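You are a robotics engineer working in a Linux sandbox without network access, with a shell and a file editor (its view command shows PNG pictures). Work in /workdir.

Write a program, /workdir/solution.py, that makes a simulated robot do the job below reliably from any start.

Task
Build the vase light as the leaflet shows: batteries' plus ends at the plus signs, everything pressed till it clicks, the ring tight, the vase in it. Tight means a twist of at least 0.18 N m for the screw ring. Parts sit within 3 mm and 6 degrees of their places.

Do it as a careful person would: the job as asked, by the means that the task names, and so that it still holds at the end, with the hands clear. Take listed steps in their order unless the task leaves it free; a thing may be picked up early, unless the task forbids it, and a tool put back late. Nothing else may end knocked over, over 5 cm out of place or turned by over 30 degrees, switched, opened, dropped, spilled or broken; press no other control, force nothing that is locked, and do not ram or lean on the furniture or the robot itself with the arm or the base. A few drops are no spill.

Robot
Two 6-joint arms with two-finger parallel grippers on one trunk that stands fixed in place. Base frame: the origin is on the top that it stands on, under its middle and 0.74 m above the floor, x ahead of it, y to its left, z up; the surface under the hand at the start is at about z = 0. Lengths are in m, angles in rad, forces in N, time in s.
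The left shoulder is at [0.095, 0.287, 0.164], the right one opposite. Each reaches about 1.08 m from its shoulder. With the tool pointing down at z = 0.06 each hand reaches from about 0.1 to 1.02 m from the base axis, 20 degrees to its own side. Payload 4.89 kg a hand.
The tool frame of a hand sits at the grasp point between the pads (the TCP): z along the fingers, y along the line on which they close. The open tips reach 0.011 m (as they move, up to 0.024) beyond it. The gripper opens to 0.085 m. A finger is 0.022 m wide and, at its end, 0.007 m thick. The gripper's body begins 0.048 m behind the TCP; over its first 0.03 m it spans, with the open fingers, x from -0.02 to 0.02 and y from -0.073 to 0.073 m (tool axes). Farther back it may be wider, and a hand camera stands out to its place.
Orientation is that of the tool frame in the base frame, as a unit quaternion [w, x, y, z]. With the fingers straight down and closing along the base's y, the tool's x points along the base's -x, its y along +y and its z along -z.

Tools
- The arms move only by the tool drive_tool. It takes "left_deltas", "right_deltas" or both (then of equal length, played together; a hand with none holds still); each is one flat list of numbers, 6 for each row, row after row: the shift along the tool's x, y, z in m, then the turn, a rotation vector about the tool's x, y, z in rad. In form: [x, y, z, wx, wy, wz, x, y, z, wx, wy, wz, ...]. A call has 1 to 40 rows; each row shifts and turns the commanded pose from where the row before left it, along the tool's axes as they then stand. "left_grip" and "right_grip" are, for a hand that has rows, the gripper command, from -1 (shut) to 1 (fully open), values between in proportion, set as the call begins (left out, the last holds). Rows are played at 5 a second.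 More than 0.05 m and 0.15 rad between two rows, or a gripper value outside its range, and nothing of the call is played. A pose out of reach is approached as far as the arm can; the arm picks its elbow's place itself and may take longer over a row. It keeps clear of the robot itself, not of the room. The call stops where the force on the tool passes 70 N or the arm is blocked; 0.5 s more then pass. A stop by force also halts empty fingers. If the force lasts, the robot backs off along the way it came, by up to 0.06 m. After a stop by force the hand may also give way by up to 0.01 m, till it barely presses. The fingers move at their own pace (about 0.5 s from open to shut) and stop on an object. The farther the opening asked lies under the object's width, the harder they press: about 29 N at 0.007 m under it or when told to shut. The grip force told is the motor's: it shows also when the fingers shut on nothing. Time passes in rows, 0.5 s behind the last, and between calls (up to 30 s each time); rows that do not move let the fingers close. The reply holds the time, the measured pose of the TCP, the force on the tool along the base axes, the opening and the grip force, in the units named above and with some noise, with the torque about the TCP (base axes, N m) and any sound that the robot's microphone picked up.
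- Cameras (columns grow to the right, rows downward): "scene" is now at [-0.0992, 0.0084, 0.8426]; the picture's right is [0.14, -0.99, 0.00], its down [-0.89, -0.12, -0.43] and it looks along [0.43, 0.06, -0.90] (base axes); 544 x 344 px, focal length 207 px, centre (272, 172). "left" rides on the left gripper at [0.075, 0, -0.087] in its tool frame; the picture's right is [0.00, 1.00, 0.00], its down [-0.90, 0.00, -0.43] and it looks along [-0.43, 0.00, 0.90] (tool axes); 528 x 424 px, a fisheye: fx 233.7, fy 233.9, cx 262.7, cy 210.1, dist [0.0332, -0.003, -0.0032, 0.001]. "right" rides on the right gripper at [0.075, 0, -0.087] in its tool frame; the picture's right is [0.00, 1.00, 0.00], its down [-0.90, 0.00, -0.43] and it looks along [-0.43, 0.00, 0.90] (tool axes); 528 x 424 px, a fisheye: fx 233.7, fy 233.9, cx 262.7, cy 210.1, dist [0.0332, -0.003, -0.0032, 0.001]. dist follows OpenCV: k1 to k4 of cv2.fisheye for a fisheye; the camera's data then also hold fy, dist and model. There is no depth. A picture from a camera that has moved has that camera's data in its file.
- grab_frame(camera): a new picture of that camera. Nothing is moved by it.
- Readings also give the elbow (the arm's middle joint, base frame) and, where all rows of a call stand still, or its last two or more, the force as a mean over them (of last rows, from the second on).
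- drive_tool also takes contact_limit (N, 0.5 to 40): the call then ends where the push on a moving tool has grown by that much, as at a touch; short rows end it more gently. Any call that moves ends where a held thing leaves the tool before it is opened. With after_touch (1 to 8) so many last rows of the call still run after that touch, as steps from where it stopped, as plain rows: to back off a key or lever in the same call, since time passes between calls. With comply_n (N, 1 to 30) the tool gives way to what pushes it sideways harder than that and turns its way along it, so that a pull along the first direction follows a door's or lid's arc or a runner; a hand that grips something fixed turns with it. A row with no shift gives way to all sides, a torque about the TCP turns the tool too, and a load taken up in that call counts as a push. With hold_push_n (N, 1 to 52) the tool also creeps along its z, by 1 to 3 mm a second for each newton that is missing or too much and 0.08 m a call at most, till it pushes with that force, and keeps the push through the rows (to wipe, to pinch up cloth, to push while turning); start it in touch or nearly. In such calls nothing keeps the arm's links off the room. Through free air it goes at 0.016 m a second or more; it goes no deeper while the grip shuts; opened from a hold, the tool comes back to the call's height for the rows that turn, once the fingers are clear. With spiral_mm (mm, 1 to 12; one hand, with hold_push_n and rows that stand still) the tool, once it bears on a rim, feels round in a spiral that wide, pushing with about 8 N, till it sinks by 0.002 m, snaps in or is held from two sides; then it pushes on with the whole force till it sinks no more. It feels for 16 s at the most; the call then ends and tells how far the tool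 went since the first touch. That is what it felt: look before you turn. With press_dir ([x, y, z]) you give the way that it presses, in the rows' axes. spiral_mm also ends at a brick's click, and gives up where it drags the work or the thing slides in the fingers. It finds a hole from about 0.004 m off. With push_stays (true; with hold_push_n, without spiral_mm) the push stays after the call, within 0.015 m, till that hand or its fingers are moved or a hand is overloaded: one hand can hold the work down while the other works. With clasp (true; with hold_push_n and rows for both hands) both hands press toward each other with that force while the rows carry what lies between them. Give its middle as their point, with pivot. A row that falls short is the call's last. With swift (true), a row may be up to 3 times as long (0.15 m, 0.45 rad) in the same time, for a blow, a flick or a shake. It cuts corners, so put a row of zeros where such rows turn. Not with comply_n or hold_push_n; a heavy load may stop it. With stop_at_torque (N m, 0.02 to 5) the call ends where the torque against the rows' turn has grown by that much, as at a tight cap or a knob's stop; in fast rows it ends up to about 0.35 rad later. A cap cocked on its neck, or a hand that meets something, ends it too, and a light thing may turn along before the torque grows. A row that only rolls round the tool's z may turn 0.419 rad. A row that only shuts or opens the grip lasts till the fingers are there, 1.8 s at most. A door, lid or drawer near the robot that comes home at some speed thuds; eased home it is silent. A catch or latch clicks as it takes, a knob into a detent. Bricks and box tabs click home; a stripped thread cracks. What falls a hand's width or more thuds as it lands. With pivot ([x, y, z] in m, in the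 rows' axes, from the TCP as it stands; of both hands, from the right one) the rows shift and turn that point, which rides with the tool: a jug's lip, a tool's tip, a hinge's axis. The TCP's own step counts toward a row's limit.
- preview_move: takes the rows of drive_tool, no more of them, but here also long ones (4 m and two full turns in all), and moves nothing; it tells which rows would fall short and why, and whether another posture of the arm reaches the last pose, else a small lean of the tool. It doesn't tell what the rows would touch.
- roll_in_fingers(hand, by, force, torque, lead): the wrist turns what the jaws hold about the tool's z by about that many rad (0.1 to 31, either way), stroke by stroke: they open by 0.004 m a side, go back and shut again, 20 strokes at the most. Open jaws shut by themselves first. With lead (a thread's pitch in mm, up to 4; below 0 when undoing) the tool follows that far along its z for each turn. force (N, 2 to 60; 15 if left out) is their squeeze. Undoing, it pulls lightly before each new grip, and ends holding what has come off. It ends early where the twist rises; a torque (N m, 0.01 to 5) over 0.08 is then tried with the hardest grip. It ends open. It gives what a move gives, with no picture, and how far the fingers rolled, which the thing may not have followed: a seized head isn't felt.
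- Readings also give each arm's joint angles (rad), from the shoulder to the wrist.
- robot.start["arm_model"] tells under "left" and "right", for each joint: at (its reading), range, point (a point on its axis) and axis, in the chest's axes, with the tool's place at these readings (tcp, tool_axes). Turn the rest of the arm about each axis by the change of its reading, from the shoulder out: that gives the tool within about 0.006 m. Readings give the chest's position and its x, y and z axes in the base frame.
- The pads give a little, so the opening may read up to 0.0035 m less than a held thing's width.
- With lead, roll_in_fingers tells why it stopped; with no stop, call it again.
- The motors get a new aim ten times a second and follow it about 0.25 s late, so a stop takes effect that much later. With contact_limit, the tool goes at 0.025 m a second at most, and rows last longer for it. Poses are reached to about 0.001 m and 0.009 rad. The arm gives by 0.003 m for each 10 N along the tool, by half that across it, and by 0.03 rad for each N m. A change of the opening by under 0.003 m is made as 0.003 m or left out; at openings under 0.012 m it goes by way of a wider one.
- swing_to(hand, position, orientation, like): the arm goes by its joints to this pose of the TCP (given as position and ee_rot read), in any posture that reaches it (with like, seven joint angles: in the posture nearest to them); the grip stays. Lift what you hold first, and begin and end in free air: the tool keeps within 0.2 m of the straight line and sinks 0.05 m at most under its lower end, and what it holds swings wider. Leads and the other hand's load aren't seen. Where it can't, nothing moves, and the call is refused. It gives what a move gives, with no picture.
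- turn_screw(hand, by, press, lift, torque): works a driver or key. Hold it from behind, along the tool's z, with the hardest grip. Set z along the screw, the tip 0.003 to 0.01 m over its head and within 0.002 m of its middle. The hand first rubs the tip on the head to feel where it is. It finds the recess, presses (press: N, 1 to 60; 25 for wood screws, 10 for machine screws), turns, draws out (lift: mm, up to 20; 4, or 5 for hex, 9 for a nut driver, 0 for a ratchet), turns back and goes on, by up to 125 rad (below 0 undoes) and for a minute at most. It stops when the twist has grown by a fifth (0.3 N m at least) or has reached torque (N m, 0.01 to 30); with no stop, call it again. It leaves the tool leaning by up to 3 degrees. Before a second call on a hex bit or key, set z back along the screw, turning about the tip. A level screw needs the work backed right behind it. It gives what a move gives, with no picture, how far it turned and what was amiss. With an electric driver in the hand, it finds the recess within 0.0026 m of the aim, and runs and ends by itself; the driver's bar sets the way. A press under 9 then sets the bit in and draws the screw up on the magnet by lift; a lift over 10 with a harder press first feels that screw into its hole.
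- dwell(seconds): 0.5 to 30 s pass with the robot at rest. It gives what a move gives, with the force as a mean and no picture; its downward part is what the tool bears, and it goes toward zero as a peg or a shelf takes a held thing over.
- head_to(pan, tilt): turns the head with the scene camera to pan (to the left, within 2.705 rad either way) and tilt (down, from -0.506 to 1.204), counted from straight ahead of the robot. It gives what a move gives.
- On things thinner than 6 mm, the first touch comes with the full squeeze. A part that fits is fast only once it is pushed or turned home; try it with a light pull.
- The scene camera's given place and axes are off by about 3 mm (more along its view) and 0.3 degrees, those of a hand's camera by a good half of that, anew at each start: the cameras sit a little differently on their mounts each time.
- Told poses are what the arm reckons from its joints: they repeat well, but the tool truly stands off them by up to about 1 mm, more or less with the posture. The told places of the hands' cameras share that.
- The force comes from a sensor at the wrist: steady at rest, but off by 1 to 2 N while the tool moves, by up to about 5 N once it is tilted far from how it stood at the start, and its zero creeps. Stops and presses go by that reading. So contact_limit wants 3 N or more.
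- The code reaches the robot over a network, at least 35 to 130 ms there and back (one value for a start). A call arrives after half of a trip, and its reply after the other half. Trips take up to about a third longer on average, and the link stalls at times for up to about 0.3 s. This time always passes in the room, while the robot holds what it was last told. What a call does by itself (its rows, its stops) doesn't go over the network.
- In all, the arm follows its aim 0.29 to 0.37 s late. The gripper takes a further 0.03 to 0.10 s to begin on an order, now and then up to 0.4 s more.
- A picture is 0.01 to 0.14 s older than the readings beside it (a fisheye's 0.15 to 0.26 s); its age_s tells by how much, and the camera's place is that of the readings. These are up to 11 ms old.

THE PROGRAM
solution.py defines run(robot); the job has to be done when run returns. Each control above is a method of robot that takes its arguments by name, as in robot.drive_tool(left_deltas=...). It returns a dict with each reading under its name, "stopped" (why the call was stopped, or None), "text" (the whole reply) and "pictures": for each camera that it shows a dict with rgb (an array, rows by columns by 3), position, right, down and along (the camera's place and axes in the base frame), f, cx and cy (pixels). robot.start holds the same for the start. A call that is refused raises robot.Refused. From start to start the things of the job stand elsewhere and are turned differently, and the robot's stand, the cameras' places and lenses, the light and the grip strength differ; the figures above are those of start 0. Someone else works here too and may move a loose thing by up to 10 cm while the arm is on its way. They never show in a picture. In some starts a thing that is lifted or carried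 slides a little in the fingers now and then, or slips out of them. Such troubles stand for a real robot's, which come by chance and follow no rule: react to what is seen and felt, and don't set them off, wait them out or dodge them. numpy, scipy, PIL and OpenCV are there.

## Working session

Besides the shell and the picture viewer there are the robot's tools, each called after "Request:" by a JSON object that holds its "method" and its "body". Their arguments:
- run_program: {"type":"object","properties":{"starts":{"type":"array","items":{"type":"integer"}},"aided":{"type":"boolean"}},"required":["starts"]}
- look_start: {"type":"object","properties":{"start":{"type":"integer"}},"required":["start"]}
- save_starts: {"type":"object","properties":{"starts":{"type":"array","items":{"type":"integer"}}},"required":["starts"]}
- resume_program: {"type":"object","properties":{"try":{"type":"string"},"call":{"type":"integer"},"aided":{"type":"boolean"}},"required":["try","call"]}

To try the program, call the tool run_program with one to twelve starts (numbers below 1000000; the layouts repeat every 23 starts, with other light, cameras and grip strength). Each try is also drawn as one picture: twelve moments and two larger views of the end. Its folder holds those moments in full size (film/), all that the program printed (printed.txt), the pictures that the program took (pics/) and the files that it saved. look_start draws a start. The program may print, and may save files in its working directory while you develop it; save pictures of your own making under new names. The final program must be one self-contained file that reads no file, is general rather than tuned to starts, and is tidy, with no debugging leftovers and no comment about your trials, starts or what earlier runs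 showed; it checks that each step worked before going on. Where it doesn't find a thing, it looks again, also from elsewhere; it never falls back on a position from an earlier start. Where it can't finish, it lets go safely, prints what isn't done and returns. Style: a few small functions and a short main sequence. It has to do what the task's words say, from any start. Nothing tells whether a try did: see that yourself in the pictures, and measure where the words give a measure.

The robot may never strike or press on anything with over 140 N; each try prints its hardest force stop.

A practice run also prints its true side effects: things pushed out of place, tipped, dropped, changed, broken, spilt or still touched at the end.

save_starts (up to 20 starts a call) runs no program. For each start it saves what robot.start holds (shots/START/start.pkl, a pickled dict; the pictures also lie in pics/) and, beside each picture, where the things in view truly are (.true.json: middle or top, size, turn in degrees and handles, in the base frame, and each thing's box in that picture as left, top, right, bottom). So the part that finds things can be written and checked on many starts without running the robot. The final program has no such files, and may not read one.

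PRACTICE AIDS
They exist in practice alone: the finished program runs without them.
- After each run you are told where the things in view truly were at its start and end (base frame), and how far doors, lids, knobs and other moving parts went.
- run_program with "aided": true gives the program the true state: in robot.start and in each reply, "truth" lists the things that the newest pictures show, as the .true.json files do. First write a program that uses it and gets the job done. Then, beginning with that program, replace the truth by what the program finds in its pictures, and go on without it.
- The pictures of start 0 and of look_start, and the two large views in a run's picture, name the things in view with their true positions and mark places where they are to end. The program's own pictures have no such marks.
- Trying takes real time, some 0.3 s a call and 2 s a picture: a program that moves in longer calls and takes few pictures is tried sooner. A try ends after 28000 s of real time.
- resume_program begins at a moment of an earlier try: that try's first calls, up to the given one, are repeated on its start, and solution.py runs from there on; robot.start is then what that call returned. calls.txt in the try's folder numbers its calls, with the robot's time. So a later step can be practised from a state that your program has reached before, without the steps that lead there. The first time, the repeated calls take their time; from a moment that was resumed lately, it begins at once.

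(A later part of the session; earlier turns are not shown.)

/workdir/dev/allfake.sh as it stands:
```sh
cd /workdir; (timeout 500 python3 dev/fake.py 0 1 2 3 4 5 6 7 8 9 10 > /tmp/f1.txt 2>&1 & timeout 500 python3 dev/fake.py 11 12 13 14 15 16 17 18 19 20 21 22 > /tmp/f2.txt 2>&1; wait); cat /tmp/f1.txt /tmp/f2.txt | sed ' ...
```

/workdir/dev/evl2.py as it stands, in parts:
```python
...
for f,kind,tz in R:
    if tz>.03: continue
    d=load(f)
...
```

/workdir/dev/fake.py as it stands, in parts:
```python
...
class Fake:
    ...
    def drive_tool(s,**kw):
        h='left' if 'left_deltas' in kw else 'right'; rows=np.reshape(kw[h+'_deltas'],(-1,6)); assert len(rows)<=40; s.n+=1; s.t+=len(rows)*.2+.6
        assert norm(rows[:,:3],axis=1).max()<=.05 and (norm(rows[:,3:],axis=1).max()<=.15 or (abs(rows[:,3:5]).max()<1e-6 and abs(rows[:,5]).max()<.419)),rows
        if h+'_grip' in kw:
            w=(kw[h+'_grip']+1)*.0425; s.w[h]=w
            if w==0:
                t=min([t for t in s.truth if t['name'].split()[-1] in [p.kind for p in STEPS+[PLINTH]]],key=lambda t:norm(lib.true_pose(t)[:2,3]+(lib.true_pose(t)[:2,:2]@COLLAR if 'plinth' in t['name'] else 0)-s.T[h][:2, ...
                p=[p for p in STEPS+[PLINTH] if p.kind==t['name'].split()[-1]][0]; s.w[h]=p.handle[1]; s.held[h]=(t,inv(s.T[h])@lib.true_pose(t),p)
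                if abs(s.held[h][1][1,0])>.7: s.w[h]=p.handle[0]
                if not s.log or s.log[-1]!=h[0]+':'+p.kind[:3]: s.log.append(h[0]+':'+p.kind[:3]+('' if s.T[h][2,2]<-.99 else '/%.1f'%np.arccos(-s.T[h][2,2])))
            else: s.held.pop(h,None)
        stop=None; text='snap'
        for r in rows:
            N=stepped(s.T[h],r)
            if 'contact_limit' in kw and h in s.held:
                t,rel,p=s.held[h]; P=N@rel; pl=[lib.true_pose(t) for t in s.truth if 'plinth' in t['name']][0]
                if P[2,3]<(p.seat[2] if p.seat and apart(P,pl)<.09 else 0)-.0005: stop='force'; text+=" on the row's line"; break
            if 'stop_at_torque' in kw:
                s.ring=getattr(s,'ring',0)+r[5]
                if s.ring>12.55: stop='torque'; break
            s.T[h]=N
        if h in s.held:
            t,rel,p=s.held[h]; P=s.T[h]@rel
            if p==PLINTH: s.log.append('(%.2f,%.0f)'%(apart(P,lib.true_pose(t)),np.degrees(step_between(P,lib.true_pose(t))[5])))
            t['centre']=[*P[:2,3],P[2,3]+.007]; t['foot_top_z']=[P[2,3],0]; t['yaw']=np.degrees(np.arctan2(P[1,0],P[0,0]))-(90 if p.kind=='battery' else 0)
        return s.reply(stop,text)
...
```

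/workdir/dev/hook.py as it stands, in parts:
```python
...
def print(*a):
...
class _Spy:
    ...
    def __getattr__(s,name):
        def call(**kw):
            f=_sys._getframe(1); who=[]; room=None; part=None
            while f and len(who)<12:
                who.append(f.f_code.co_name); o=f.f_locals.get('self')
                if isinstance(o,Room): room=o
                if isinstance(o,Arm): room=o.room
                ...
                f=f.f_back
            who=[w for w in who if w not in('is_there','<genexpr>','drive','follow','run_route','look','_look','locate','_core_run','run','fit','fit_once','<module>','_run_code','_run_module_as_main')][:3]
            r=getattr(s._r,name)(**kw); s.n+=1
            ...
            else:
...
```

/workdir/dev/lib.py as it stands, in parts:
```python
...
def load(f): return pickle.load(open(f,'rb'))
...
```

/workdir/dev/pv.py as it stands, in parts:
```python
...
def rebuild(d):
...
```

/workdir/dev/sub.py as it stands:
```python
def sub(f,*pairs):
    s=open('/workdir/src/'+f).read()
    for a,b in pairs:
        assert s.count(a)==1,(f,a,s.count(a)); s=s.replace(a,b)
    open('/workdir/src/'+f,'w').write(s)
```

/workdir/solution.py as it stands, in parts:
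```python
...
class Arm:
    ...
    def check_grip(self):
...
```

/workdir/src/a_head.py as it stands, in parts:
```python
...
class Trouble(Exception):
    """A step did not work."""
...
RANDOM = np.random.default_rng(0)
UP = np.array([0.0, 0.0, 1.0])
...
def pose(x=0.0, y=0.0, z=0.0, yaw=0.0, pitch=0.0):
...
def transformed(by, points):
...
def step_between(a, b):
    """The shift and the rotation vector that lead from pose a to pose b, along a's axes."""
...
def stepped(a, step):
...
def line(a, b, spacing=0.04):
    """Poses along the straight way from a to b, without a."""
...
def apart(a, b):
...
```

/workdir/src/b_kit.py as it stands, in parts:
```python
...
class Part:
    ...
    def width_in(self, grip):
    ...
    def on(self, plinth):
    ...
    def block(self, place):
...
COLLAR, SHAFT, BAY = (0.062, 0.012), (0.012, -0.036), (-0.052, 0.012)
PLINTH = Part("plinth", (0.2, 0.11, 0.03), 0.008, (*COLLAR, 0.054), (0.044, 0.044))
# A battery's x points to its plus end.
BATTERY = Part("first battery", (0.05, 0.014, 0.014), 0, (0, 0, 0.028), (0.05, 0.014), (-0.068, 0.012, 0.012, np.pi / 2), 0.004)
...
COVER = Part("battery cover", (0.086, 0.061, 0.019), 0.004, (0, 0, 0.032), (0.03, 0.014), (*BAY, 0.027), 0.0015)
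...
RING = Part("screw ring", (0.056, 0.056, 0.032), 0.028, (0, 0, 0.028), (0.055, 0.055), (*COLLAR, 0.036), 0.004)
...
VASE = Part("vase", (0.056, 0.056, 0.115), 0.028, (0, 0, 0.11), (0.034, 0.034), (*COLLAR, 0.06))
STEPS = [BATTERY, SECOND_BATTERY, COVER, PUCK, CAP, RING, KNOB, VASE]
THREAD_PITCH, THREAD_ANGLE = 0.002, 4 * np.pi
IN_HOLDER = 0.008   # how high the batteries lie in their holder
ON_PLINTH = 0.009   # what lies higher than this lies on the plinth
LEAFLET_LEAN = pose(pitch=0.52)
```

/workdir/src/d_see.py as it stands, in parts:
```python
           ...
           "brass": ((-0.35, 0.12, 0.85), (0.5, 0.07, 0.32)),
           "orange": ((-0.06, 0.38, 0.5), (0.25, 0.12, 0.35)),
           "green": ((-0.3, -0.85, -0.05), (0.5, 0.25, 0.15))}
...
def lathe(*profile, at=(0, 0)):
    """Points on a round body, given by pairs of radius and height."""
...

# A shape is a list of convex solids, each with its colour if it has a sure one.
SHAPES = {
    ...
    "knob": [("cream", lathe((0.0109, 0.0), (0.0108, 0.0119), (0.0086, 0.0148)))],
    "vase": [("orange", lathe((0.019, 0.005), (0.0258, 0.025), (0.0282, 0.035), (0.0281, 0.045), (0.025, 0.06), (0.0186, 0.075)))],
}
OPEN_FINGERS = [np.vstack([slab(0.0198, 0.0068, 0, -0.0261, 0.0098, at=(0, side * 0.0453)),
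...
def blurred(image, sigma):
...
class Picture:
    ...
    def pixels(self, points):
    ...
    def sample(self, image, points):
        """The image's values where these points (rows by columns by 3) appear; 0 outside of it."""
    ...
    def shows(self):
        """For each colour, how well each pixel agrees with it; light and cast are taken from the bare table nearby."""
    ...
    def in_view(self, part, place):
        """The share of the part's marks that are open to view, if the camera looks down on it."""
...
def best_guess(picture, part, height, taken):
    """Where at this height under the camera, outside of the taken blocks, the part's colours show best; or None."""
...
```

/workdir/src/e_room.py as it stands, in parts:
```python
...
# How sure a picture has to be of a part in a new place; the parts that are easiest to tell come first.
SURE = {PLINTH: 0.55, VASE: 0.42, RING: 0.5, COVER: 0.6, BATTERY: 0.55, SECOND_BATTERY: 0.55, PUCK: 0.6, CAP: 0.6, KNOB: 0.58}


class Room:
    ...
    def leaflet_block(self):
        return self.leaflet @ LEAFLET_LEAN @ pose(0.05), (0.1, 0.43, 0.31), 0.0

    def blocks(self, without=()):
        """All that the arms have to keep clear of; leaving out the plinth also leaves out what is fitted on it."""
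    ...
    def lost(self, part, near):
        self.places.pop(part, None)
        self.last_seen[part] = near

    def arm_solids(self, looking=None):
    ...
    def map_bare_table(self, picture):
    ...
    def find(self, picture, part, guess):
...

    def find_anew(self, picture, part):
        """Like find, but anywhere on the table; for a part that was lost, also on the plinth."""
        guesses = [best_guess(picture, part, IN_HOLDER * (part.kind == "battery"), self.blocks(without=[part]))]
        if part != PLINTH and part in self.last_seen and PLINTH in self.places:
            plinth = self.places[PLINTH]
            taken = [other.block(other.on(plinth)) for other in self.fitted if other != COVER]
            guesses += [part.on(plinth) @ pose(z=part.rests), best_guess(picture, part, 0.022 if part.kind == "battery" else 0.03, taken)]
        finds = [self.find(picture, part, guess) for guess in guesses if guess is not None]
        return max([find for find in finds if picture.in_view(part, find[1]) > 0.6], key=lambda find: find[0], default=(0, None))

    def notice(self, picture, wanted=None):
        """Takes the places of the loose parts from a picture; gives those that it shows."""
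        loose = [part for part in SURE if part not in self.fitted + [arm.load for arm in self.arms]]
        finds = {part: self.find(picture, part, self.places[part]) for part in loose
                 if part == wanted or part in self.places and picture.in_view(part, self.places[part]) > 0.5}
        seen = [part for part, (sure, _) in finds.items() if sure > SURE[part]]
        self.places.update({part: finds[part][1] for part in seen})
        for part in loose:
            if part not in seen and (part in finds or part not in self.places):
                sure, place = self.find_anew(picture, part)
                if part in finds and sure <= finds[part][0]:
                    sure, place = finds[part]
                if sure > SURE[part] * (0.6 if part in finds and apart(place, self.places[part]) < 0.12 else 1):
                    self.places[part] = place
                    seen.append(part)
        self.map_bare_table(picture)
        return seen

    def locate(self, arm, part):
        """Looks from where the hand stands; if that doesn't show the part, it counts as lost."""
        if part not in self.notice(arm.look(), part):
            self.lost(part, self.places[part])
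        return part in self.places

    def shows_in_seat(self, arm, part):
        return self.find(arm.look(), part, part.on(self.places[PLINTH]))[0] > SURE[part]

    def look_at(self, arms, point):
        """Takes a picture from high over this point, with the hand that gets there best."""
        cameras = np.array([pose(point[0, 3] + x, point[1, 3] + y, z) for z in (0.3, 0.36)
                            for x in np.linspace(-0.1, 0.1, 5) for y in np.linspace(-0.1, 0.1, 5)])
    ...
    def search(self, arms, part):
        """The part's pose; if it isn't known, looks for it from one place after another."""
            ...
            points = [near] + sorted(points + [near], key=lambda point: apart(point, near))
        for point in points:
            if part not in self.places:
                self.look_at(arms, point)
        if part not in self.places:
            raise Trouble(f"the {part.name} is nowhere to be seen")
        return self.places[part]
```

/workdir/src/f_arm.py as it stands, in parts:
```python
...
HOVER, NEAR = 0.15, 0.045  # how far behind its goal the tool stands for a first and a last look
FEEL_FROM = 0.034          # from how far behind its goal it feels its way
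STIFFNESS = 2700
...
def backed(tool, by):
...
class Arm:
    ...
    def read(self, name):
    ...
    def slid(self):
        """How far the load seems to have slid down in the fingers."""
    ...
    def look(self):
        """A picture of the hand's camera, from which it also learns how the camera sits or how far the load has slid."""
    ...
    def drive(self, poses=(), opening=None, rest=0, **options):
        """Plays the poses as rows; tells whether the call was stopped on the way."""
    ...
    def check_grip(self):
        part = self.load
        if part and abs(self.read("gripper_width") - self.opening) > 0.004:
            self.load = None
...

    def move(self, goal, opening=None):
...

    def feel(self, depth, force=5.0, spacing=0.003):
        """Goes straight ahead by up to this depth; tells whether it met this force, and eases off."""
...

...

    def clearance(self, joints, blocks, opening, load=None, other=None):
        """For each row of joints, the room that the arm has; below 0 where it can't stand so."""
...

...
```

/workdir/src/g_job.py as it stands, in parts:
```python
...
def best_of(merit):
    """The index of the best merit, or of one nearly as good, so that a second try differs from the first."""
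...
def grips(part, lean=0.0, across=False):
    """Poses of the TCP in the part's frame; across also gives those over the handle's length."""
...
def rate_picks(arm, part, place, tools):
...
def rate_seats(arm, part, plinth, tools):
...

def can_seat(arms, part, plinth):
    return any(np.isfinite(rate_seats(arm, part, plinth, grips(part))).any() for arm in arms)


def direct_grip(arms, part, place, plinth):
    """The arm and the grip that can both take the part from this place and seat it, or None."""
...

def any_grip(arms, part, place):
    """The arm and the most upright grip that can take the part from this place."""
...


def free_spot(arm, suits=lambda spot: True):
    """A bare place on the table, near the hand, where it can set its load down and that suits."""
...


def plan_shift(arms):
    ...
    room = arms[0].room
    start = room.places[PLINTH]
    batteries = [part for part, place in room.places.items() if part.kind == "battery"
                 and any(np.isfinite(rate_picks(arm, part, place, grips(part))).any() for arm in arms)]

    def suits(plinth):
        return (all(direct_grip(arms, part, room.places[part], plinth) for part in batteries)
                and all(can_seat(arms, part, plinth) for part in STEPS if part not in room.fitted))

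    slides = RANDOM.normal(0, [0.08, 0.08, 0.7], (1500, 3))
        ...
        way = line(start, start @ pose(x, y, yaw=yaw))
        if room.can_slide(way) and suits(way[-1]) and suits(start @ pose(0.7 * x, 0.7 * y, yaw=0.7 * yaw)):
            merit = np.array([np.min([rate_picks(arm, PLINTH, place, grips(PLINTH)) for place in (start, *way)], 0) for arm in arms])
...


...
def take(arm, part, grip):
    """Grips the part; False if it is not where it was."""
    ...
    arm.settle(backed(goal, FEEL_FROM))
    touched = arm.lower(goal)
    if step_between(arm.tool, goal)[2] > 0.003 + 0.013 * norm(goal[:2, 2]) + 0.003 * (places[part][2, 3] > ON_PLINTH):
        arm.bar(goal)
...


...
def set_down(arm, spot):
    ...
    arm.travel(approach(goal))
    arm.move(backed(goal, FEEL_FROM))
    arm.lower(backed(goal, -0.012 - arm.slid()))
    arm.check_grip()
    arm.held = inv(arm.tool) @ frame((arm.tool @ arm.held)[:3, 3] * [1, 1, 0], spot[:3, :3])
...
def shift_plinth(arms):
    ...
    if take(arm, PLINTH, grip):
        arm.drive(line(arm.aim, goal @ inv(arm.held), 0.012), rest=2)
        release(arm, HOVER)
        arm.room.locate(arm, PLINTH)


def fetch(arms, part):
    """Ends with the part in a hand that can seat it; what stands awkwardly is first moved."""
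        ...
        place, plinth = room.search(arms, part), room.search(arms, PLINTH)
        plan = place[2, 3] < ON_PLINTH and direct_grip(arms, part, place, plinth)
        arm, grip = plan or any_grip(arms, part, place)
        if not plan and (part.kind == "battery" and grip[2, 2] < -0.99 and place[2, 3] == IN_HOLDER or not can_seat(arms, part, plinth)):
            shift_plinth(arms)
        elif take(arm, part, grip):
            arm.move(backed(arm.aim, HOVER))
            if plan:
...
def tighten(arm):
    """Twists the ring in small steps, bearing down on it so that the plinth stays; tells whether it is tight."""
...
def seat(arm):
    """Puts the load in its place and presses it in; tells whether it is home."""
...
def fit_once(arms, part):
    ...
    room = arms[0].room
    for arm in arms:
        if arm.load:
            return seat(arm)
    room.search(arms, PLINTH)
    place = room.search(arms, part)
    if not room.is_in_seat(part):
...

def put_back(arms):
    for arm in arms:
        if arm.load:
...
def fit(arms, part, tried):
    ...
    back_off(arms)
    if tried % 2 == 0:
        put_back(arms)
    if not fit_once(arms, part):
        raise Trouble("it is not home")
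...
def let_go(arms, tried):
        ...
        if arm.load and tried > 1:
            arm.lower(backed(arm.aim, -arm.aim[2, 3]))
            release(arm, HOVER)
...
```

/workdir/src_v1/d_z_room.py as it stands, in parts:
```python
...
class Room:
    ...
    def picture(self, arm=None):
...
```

View /tmp/a.png

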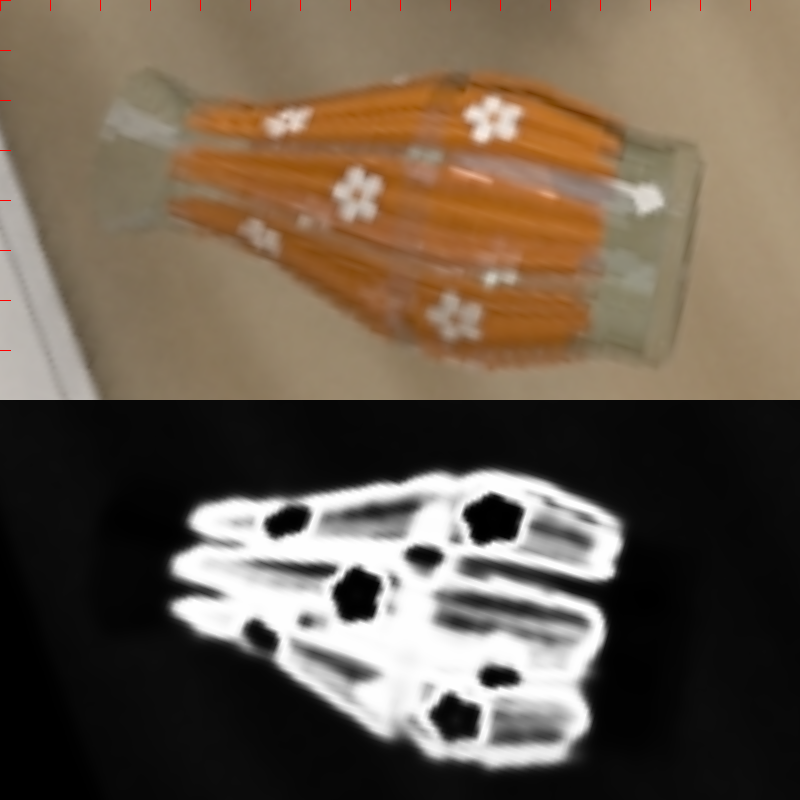

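```bash
cd /workdir/dev && cp -r ../src ../src_v2 && python3 - <<'E'
from sub import sub
sub('b_kit.py',
('STEPS = [BATTERY','''TOPPLED = Part("toppled-vase", (0.115, 0.056, 0.056), 0.01, (-0.015, 0, 0.038), (0.115, 0.056))
LIES = pose(-0.057, 0, 0.035, pitch=1.71)   # the vase's own frame in that of the toppled vase
STEPS = [BATTERY'''))
sub('d_see.py',
('''# A shape is a list''','''VASE_BODY = lathe((0.0222, 0.016), (0.0262, 0.028), (0.0282, 0.04), (0.0277, 0.048), (0.0245, 0.06), (0.0186, 0.075), (0.012, 0.099))
# A shape is a list'''),
('''    "vase": [("orange", lathe((0.019, 0.005), (0.0258, 0.025), (0.0282, 0.035), (0.0281, 0.045), (0.025, 0.06), (0.0186, 0.075)))],
''','''    "vase": [("orange", VASE_BODY)],
    "toppled-vase": [("orange", transformed(LIES, VASE_BODY))],
'''))
E
export OMP_NUM_THREADS=1 OPENBLAS_NUM_THREADS=1; sed -i 's/    if tz>.03: continue/    if tz>.03 or kind!="vase": continue/' evl2.py; python3 evl2.py; python3 evl3.py | cut -c1-110 | head -24
cat > t.py <<'E'
from pv import *
import lib
V=[]
for f in sorted(glob.glob('/workdir/runs/02[135]*/p[0-9]*.pkl'))[::3]+['/workdir/runs/025_start250/p%d.pkl'%k for k in (243,245,247)]:
    d=load(f)
    if d['camera']=='scene' or d['arms'][d['camera']]['load']: continue
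    t=[t for t in d['truth'] if 'vase' in t['name']]
    if not t: continue
    room,arm=rebuild(d); P=arm.look()
    c=P.pixels(np.array([t[0]['centre']]))[0]; dist=norm(t[0]['centre']-P.camera[:3,3]); r=0.02/dist*233
    if dist>.4 or not P.sample(P.open,np.array([[t[0]['centre']]]))[0,0]: continue
    red, green, blue = np.log(blurred(P.shot["rgb"], 1.0) + 4).transpose(2, 0, 1); colour = np.dstack([(red + green) / 2, red - green, green - blue])
    yy,xx=np.indices(red.shape); R=np.hypot(xx-c[0],yy-c[1]); w=np.median(colour[(R<r*4)&(P.shows['wood']>.8)],axis=0)
    x=colour[R<r]-w; V.append(x[RANDOM.integers(len(x),size=60)])
V=np.vstack(V); V=V[V[:,1]>.2]; print(len(V),np.percentile(V,[2,10,50,90,98],axis=0))
E
python3 t.py
```

```text
vase 64 bad 5
   022_start235/p242 t-0.5 -2:0.55 3:0.66 10:0.40 11:0.35 22:0.44 22:0.41
   022_start236/p287 t0.2 -1:0.47 -1:0.49 10:0.36 14:0.59 22:0.36 22:0.44
   023_start232/p301 t23.1 3:0.48 3:0.54 19:0.53 22:0.48 22:0.49 29:0.49
   023_start240/p288 t0.2 1:0.57 5:0.69 9:0.53 16:0.28 22:0.39 26:0.29
   023_start246/p251 t0.4 1:0.57 1:0.55 9:0.56 16:0.60 19:0.45 21:0.49
023_start232/p242 t24.0 2:0.45 2:0.47 22:0.52 24:0.70 25:0.65 25:0.66
023_start232/p244 t24.7 2:0.63 2:0.62 24:0.68 24:0.63 25:0.68 25:0.68
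023_start232/p253 t24.0 2:0.44 3:0.45 21:0.60 24:0.66 24:0.70 24:0.71
023_start232/p255 t24.7 2:0.52 3:0.52 24:0.68 24:0.70 25:0.71 25:0.72
023_start232/p268 t23.4 1:0.46 1:0.44 21:0.67 22:0.70 22:0.78 23:0.78
023_start232/p270 t23.2 1:0.47 1:0.44 17:0.53 20:0.64 22:0.67 23:0.67
023_start232/p284 t22.9 0:0.38 1:0.47 23:0.67 23:0.67 23:0.70 23:0.69
023_start232/p286 t23.0 1:0.49 1:0.46 20:0.55 23:0.67 24:0.71 24:0.70
023_start232/p299 t23.4 0:0.45 1:0.44 7:0.41 23:0.62 24:0.63 24:0.66
023_start232/p301 t23.1 3:0.48 3:0.54 19:0.53 22:0.48 22:0.49 29:0.49
2763 [[-0.44  0.22  0.09]
 [-0.3   0.28  0.21]
 [-0.08  0.44  0.61]
 [ 0.11  0.53  1.02]
 [ 0.2   0.56  1.18]]
```

```bash
cd /workdir/dev && python3 - <<'E'
from sub import sub
sub('d_see.py',('"orange": ((-0.06, 0.38, 0.5), (0.25, 0.12, 0.35))','"orange": ((-0.08, 0.43, 0.62), (0.25, 0.13, 0.42))'))
s=open('/workdir/src/e_room.py').read()
sub('e_room.py',
('KNOB: 0.58}\n','KNOB: 0.58,\n        TOPPLED: 0.42}\nOTHER_FORM = {VASE: TOPPLED, TOPPLED: VASE}\n'),
('''        return self.leaflet @ LEAFLET_LEAN @ pose(0.05), (0.1, 0.43, 0.31), 0.0
''','''        """The leaflet without its lowest strip, against which a part may have rolled."""
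        return self.leaflet @ LEAFLET_LEAN @ pose(0.05, 0, 0.025), (0.1, 0.43, 0.285), 0.0
'''),
('''        self.last_seen[part] = near
''','''        self.last_seen[VASE if part == TOPPLED else part] = near
'''),
(s[s.index('    def find_anew('):s.index('    def shows_in_seat')],
'''    def find_anew(self, picture, part):
        """Like find, but anywhere on the table; for a part that was lost, also on the plinth."""
        others = [other for other in self.places if other not in (part, OTHER_FORM.get(part))]
        guesses = [best_guess(picture, part, IN_HOLDER * (part.kind == "battery"), self.blocks(without=set(self.places) - set(others)))]
        if part != PLINTH and part in self.last_seen and PLINTH in self.places:
            plinth = self.places[PLINTH]
            taken = [other.block(other.on(plinth)) for other in self.fitted if other != COVER]
            guesses += [part.on(plinth) @ pose(z=part.rests), best_guess(picture, part, 0.022 if part.kind == "battery" else 0.03, taken)]
        finds = [self.find(picture, part, guess) for guess in guesses if guess is not None]
        finds = [(sure, place) for sure, place in finds if picture.in_view(part, place) > 0.6
                 and all(apart(place, self.places[other]) > 0.008 for other in others if other != PLINTH)]
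        return max(finds, key=lambda find: find[0], default=(0, None))

    def notice(self, picture, wanted=None):
        """Takes the places of the loose parts from a picture; gives those that it shows, with how sure it is."""
        away = self.fitted + [arm.load for arm in self.arms]
        vase = TOPPLED if TOPPLED in [*self.places, *away] else VASE
        loose = [part for part in SURE if part not in away + [OTHER_FORM[vase]]]
        finds = {part: self.find(picture, part, self.places[part]) for part in loose
                 if part == wanted or part in self.places and picture.in_view(part, self.places[part]) > 0.5}
        seen = {part: sure for part, (sure, _) in finds.items() if sure > SURE[part]}
        self.places.update({part: finds[part][1] for part in seen})
        for part in loose:
            if part not in seen and (part in finds or part not in self.places):
                sure, place = self.find_anew(picture, part)
                if part in finds and sure <= finds[part][0]:
                    sure, place = finds[part]
                if sure > SURE[part] * (0.6 if part in finds and apart(place, self.places[part]) < 0.12 else 1):
                    self.places[part], seen[part] = place, sure
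        if vase in loose and VASE in self.last_seen:    # it may stand or lie after a fall
            sure, place = self.find_anew(picture, OTHER_FORM[vase])
            if sure > max(SURE[vase], seen.get(vase, 0)):
                self.places.pop(vase, None)
                seen.pop(vase, None)
                self.places[OTHER_FORM[vase]] = place
        self.map_bare_table(picture)
        return seen

    def locate(self, arm, part):
        """Looks from where the hand stands; if that doesn't show the part, it counts as lost."""
        place = self.places[part]
        if part not in self.notice(arm.look(), part):
            self.lost(part, place)
        return part in self.places

'''),
('''        for point in points:
            if part not in self.places:
                self.look_at(arms, point)
        if part not in self.places:
            raise Trouble(f"the {part.name} is nowhere to be seen")
''','''        for point in points:
            if part not in self.places and OTHER_FORM.get(part) not in self.places:
                self.look_at(arms, point)
        if part not in self.places:
            raise Trouble("it has fallen over" if OTHER_FORM.get(part) in self.places else f"the {part.name} is nowhere to be seen")
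'''))
s=open('/workdir/src/f_arm.py').read()
sub('f_arm.py',(s[s.index('    def feel('):s.index('    def clearance(')],
'''    def feel(self, depth, force=5.0, spacing=0.003, way=None):
        """Goes straight ahead, or this way, by up to this depth; tells whether it met this force, and eases off."""
        way = self.aim[:3, 2] if way is None else way
        stopped = self.drive(line(self.aim, pose(*way * depth) @ self.aim, spacing), contact_limit=force)
        push = -self.read("contact_force") @ way
        if push > 8:
            self.drive([pose(*way * (3 - push) / STIFFNESS) @ self.aim])
        return stopped or push > force / 2

    def lower(self, goal, way):
        """Feels its way to the goal, where a touch has to be felt twice; tells whether there was one."""
        return all(self.feel((goal - self.aim)[:3, 3] @ way, way=way) and (goal - self.tool)[:3, 3] @ way > 0.002 for _ in range(2))

'''))
s=open('/workdir/src/g_job.py').read()
sub('g_job.py',
(s[s.index('def any_grip('):s.index('def free_spot(')],
'''def best_grip(arms, part, place, tools):
    """The arm, and the one of these grips, that best take the part from this place; or None."""
    merit = np.array([rate_picks(arm, part, place, tools) for arm in arms])
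    which, grip = best_of(merit)
    return (arms[which], tools[grip]) if np.isfinite(merit).any() else None


def any_grip(arms, part, place):
    """The arm and the most upright grip that can take the part from this place, if need be with the pads' edges."""
    for aside, lean in product((0, 0.008), (0, 0.2, 0.35, 0.5)):
        tools = np.concatenate([grips(part, a * lean, across=True) @ pose(b * aside) for a, b in product((-1, 1), repeat=2)])
        plan = best_grip(arms, part, place, tools[[part.width_in(tool) < 0.07 for tool in tools]])
        if plan:
            return plan
    raise Trouble(f"no hand gets at the {part.name}")


'''),
('''    batteries = [part for part, place in room.places.items() if part.kind == "battery"
                 and any(np.isfinite(rate_picks(arm, part, place, grips(part))).any() for arm in arms)]

    def suits(plinth):
        return (all(direct_grip(arms, part, room.places[part], plinth) for part in batteries)
                and all(can_seat(arms, part, plinth) for part in STEPS if part not in room.fitted))
''','''
    def suits(plinth):
        return all(can_seat(arms, part, plinth) for part in STEPS if part not in room.fitted)
'''),
('    touched = arm.lower(goal)\n','    touched = arm.lower(goal, goal[:3, 2])\n'),
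('''    arm.move(backed(goal, FEEL_FROM))
    arm.lower(backed(goal, -0.012 - arm.slid()))
''','''    arm.move(pose(z=FEEL_FROM) @ goal)
    arm.lower(pose(z=-0.012 - arm.slid()) @ goal, -UP)
'''),
('''        arm, grip = plan or any_grip(arms, part, place)
        if not plan and (part.kind == "battery" and grip[2, 2] < -0.99 and place[2, 3] == IN_HOLDER or not can_seat(arms, part, plinth)):
            shift_plinth(arms)
        elif take(arm, part, grip):
''','''        if not plan and not can_seat(arms, part, plinth):
            shift_plinth(arms)
            continue
        arm, grip = plan or any_grip(arms, part, place)
        if take(arm, part, grip):
'''),
('def fetch(arms, part):','''def stand_up(arms):
    """Takes the toppled vase slantwise and stands it on its foot; where there is no room for that, lays it elsewhere."""
    place = arms[0].room.places[TOPPLED]
    slanted = np.array([grips(TOPPLED, lean)[0] for lean in (0.75, 0.85, 0.95)])
    plan = best_grip(arms, TOPPLED, place, slanted)
    arm, grip = plan or any_grip(arms, TOPPLED, place)
    if take(arm, TOPPLED, grip):
        arm.move(backed(arm.aim, HOVER))
        if plan:
            arm.load, arm.held = VASE, arm.held @ LIES
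        set_down(arm, free_spot(arm, lambda spot: plan or best_grip(arms, TOPPLED, spot, slanted)))


def fetch(arms, part):'''),
('''    for arm in arms:
        if arm.load:
            return seat(arm)
    room.search(arms, PLINTH)
''','''    for _ in range(3):
        if TOPPLED in room.places:
            stand_up(arms)
    room.search(arms, PLINTH)
'''),
('''    if tried % 2 == 0:
        put_back(arms)
''','''    put_back(arms)
'''),
('arm.lower(backed(arm.aim, -arm.aim[2, 3]))','arm.lower(pose(z=-arm.aim[2, 3]) @ arm.aim, -UP)'),
('tries=8','tries=12'))
E
python3 - <<'E'
from lib import *
np.set_printoptions(precision=3,suppress=True)
print(grips(TOPPLED,.85)[0], inv(LIES)@grips(TOPPLED,.85)[0])
E
cd ..; export OMP_NUM_THREADS=1 OPENBLAS_NUM_THREADS=1; sed -i "s/s.log\[-1\]!=h\[0\]+':'+p.kind\[:3\]/p.kind=='battery' or &/" dev/fake.py; bash dev/allfake.sh | cut -c1-170
```

```text
[[-0.66   0.    -0.751 -0.003]
 [ 0.     1.     0.     0.   ]
 [ 0.751  0.    -0.66   0.033]
 [ 0.     0.     0.     1.   ]] [[-0.652  0.     0.758 -0.005]
 [ 0.     1.     0.     0.   ]
 [-0.758  0.    -0.652  0.054]
 [ 0.     0.     0.     1.   ]]
0 cpu 2 t 286  l:bat l:bat l:cov l:puc l:cap l:rin r:kno r:vas []
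1 cpu 2 t 302  l:bat l:bat l:cov l:puc l:cap l:rin/0.2 l:rin l:kno r:vas []
2 cpu 10 t 334  r:bat r:bat r:cov r:puc l:cap/0.5 l:cap l:rin l:kno l:vas []
3 cpu 2 t 298  l:bat l:bat l:cov/0.2 l:cov l:puc l:cap l:rin l:kno l:vas []
4 cpu 2 t 300  r:bat r:bat l:cov/0.5 r:cov r:puc r:cap r:rin r:kno r:vas []
5 cpu 7 t 368  l:bat r:bat l:bat l:cov/0.2 l:cov r:puc r:cap r:rin l:kno/0.2 l:kno l:vas []
6 cpu 46 t 497  l:bat r:bat l:bat r:bat l:cov/0.4 r:cov r:puc r:cap/0.4 r:cap r:puc ['screw ring: the plinth is not in the fingers', 'screw ring: the plinth is not in the
7 cpu 21 t 464  r:pli (0.04,-10) l:bat r:bat l:bat r:bat l:cov r:cov r:puc r:cap r:rin l:kno r:kno r:vas []
8 cpu 8 t 326  r:bat r:bat r:cov l:puc l:cap l:rin r:kno r:vas []
9 cpu 6 t 369  l:bat l:bat l:cov r:puc l:puc l:cap r:rin l:rin l:kno l:vas []
10 cpu 25 t 386  l:bat l:bat l:cov l:puc r:cap/0.2 r:cap r:rin/0.2 r:rin l:kno/0.2 l:kno l:vas []
11 cpu 4 t 345  r:bat r:bat r:cov/0.4 l:cov l:puc l:cap l:rin/0.2 l:rin l:kno l:vas []
12 cpu 3 t 378  l:bat/0.2 l:bat l:bat/0.2 l:bat l:cov l:puc r:cap/0.2 r:cap r:rin l:kno r:vas []
13 cpu 2 t 276  l:bat l:bat l:cov r:puc r:cap r:rin l:kno r:vas []
14 cpu 9 t 287  l:bat l:bat r:cov r:puc r:cap r:rin l:kno l:vas []
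15 cpu 2 t 301  l:bat l:bat l:cov r:puc l:cap r:rin l:kno l:vas []
16 cpu 2 t 296  l:bat l:bat l:cov l:puc l:cap/0.2 l:cap r:rin r:kno r:vas []
17 cpu 24 t 344  l:bat l:pli (0.01,2) l:bat l:cov l:puc l:cap r:rin l:kno r:kno l:vas []
18 cpu 19 t 434  l:bat r:bat l:bat r:bat l:cov r:cov r:puc r:cap r:rin l:kno r:kno r:vas []
19 cpu 6 t 314  l:bat l:bat r:cov r:puc r:cap l:rin r:kno r:vas []
20 cpu 3 t 355  l:bat r:bat l:bat l:cov l:puc l:cap r:rin/0.2 r:rin l:kno l:vas []
21 cpu 25 t 391  l:pli (0.01,-10) l:bat l:bat l:cov r:puc l:puc l:cap r:rin/0.2 l:rin l:kno l:vas []
22 cpu 4 t 300  l:bat l:bat r:cov r:puc r:cap l:rin l:kno l:vas []
```

```bash
cd /workdir/dev && python3 - <<'E'
from sub import sub
sub('g_job.py',
('''def can_seat(arms, part, plinth):
    return any(np.isfinite(rate_seats(arm, part, plinth, grips(part))).any() for arm in arms)
''','''def can_finish(arms, plinth):
    """Whether, with the plinth at this pose, some hand gets at the place of each part that is still to come."""
    return all(any(np.isfinite(rate_seats(arm, part, plinth, grips(part))).any() for arm in arms)
               for part in STEPS if part not in arms[0].room.fitted)
'''),
('''    start = room.places[PLINTH]

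    def suits(plinth):
        return all(can_seat(arms, part, plinth) for part in STEPS if part not in room.fitted)

''','''    start = room.places[PLINTH]
'''),
('suits(way[-1]) and suits(start @ pose(0.7 * x, 0.7 * y, yaw=0.7 * yaw))','all(can_finish(arms, stepped(start, share * step_between(start, way[-1]))) for share in (1, 0.6))'),
('if not plan and not can_seat(arms, part, plinth):','if not can_finish(arms, plinth):'),
('''        plan = place[2, 3] < ON_PLINTH and direct_grip(arms, part, place, plinth)
''',''),
('''        arm, grip = plan or any_grip(arms, part, place)
        if take(arm, part, grip):
''','''        plan = place[2, 3] < ON_PLINTH and direct_grip(arms, part, place, plinth)
        arm, grip = plan or any_grip(arms, part, place)
        if take(arm, part, grip):
'''),
('''        arm.drive(line(arm.aim, goal @ inv(arm.held), 0.012), rest=2)
''','''        arm.drive(line(arm.aim, goal @ inv(arm.held), 0.012), rest=2)
        if RING in arm.room.fitted:     # it is held by the ring, which may have come loose
            tighten(arm)
'''))
sub('b_kit.py',('(*COLLAR, 0.054), (0.044, 0.044))','(*COLLAR, 0.054), (0.051, 0.051))'))
sub('f_arm.py',('self.opening) > 0.004:','self.opening) > (0.008 if part == PLINTH else 0.004):'))
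E
cd ..; export OMP_NUM_THREADS=1 OPENBLAS_NUM_THREADS=1; bash dev/allfake.sh | cut -c1-170 | grep -E "pli|\['"
```

```text
6 cpu 35 t 421  r:pli (0.05,6) l:bat l:bat r:bat l:cov/0.4 l:cov r:puc r:cap/0.4 r:cap r:rin l:kno r:kno r:vas []
7 cpu 22 t 451  r:pli (0.05,-9) l:bat r:bat l:bat r:bat l:cov r:cov r:puc r:cap r:rin l:kno r:kno r:vas []
17 cpu 23 t 347  r:pli (0.01,-2) l:bat l:bat l:cov l:puc l:cap r:rin l:kno r:kno l:vas []
21 cpu 21 t 373  l:pli (0.02,-3) l:bat l:bat l:cov r:puc l:puc l:cap r:rin/0.2 l:rin l:kno l:vas []
```

```bash
cd /workdir/dev && cat > drop.py <<'E'

# ---- practice only: lets things fall on purpose, to try the recovery
_follow0=Arm.follow; _R=[]; _when={}
def _follow(self,poses,opening=None):
    if not _R:
        _R.append(np.random.default_rng(int(np.asarray(self.robot.start['pictures']['scene']['rgb'])[:50].sum())))
        for p in STEPS:
            if _R[0].random()<dict(battery=.45,vase=.75).get(p.kind,.25): _when[p]=_R[0].choice([0,1,1,1,2,3],p=[.35,.15,.15,.15,.15,.05])
        print('# drops',{p.name:int(k) for p,k in _when.items()})
    if self.load in _when:
        _when[self.load]-=1
        if _when[self.load]<0:
            del _when[self.load]; k=_R[0].integers(len(poses)//2,len(poses)) if len(poses)<7 else _R[0].integers(1,len(poses)); w=self.opening
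            self.drive(poses[:k]); print('DROP: ',self.load.name,self.aim[:3,3].round(2))
            self.drive(poses[k:k+4],min(w+.012,.085),rest=1); self.drive(opening=0.0,rest=1); self.opening=w; self.check_grip()
    return _follow0(self,poses,opening)
Arm.follow=_follow
E
cat > build.sh <<'E'
#!/bin/bash
# build.sh [spy|drop|final]
cd /workdir; cat src/*.py > solution.py
[ "$1" = final ] && sed -i '/# DEBUG$/d' solution.py
[ "$1" != final ] && cat dev/hook.py >> solution.py
[ "$1" = drop ] && cat dev/drop.py >> solution.py
python3 -c "import ast;ast.parse(open('solution.py').read())"; wc -l solution.py
E
sed -i "s/who not in('is_there'/who not in('_follow','works','is_there'/; s/w not in('is_there'/w not in('_follow','works','is_there'/" hook.py; bash build.sh drop
```

```text
1428 solution.py
```

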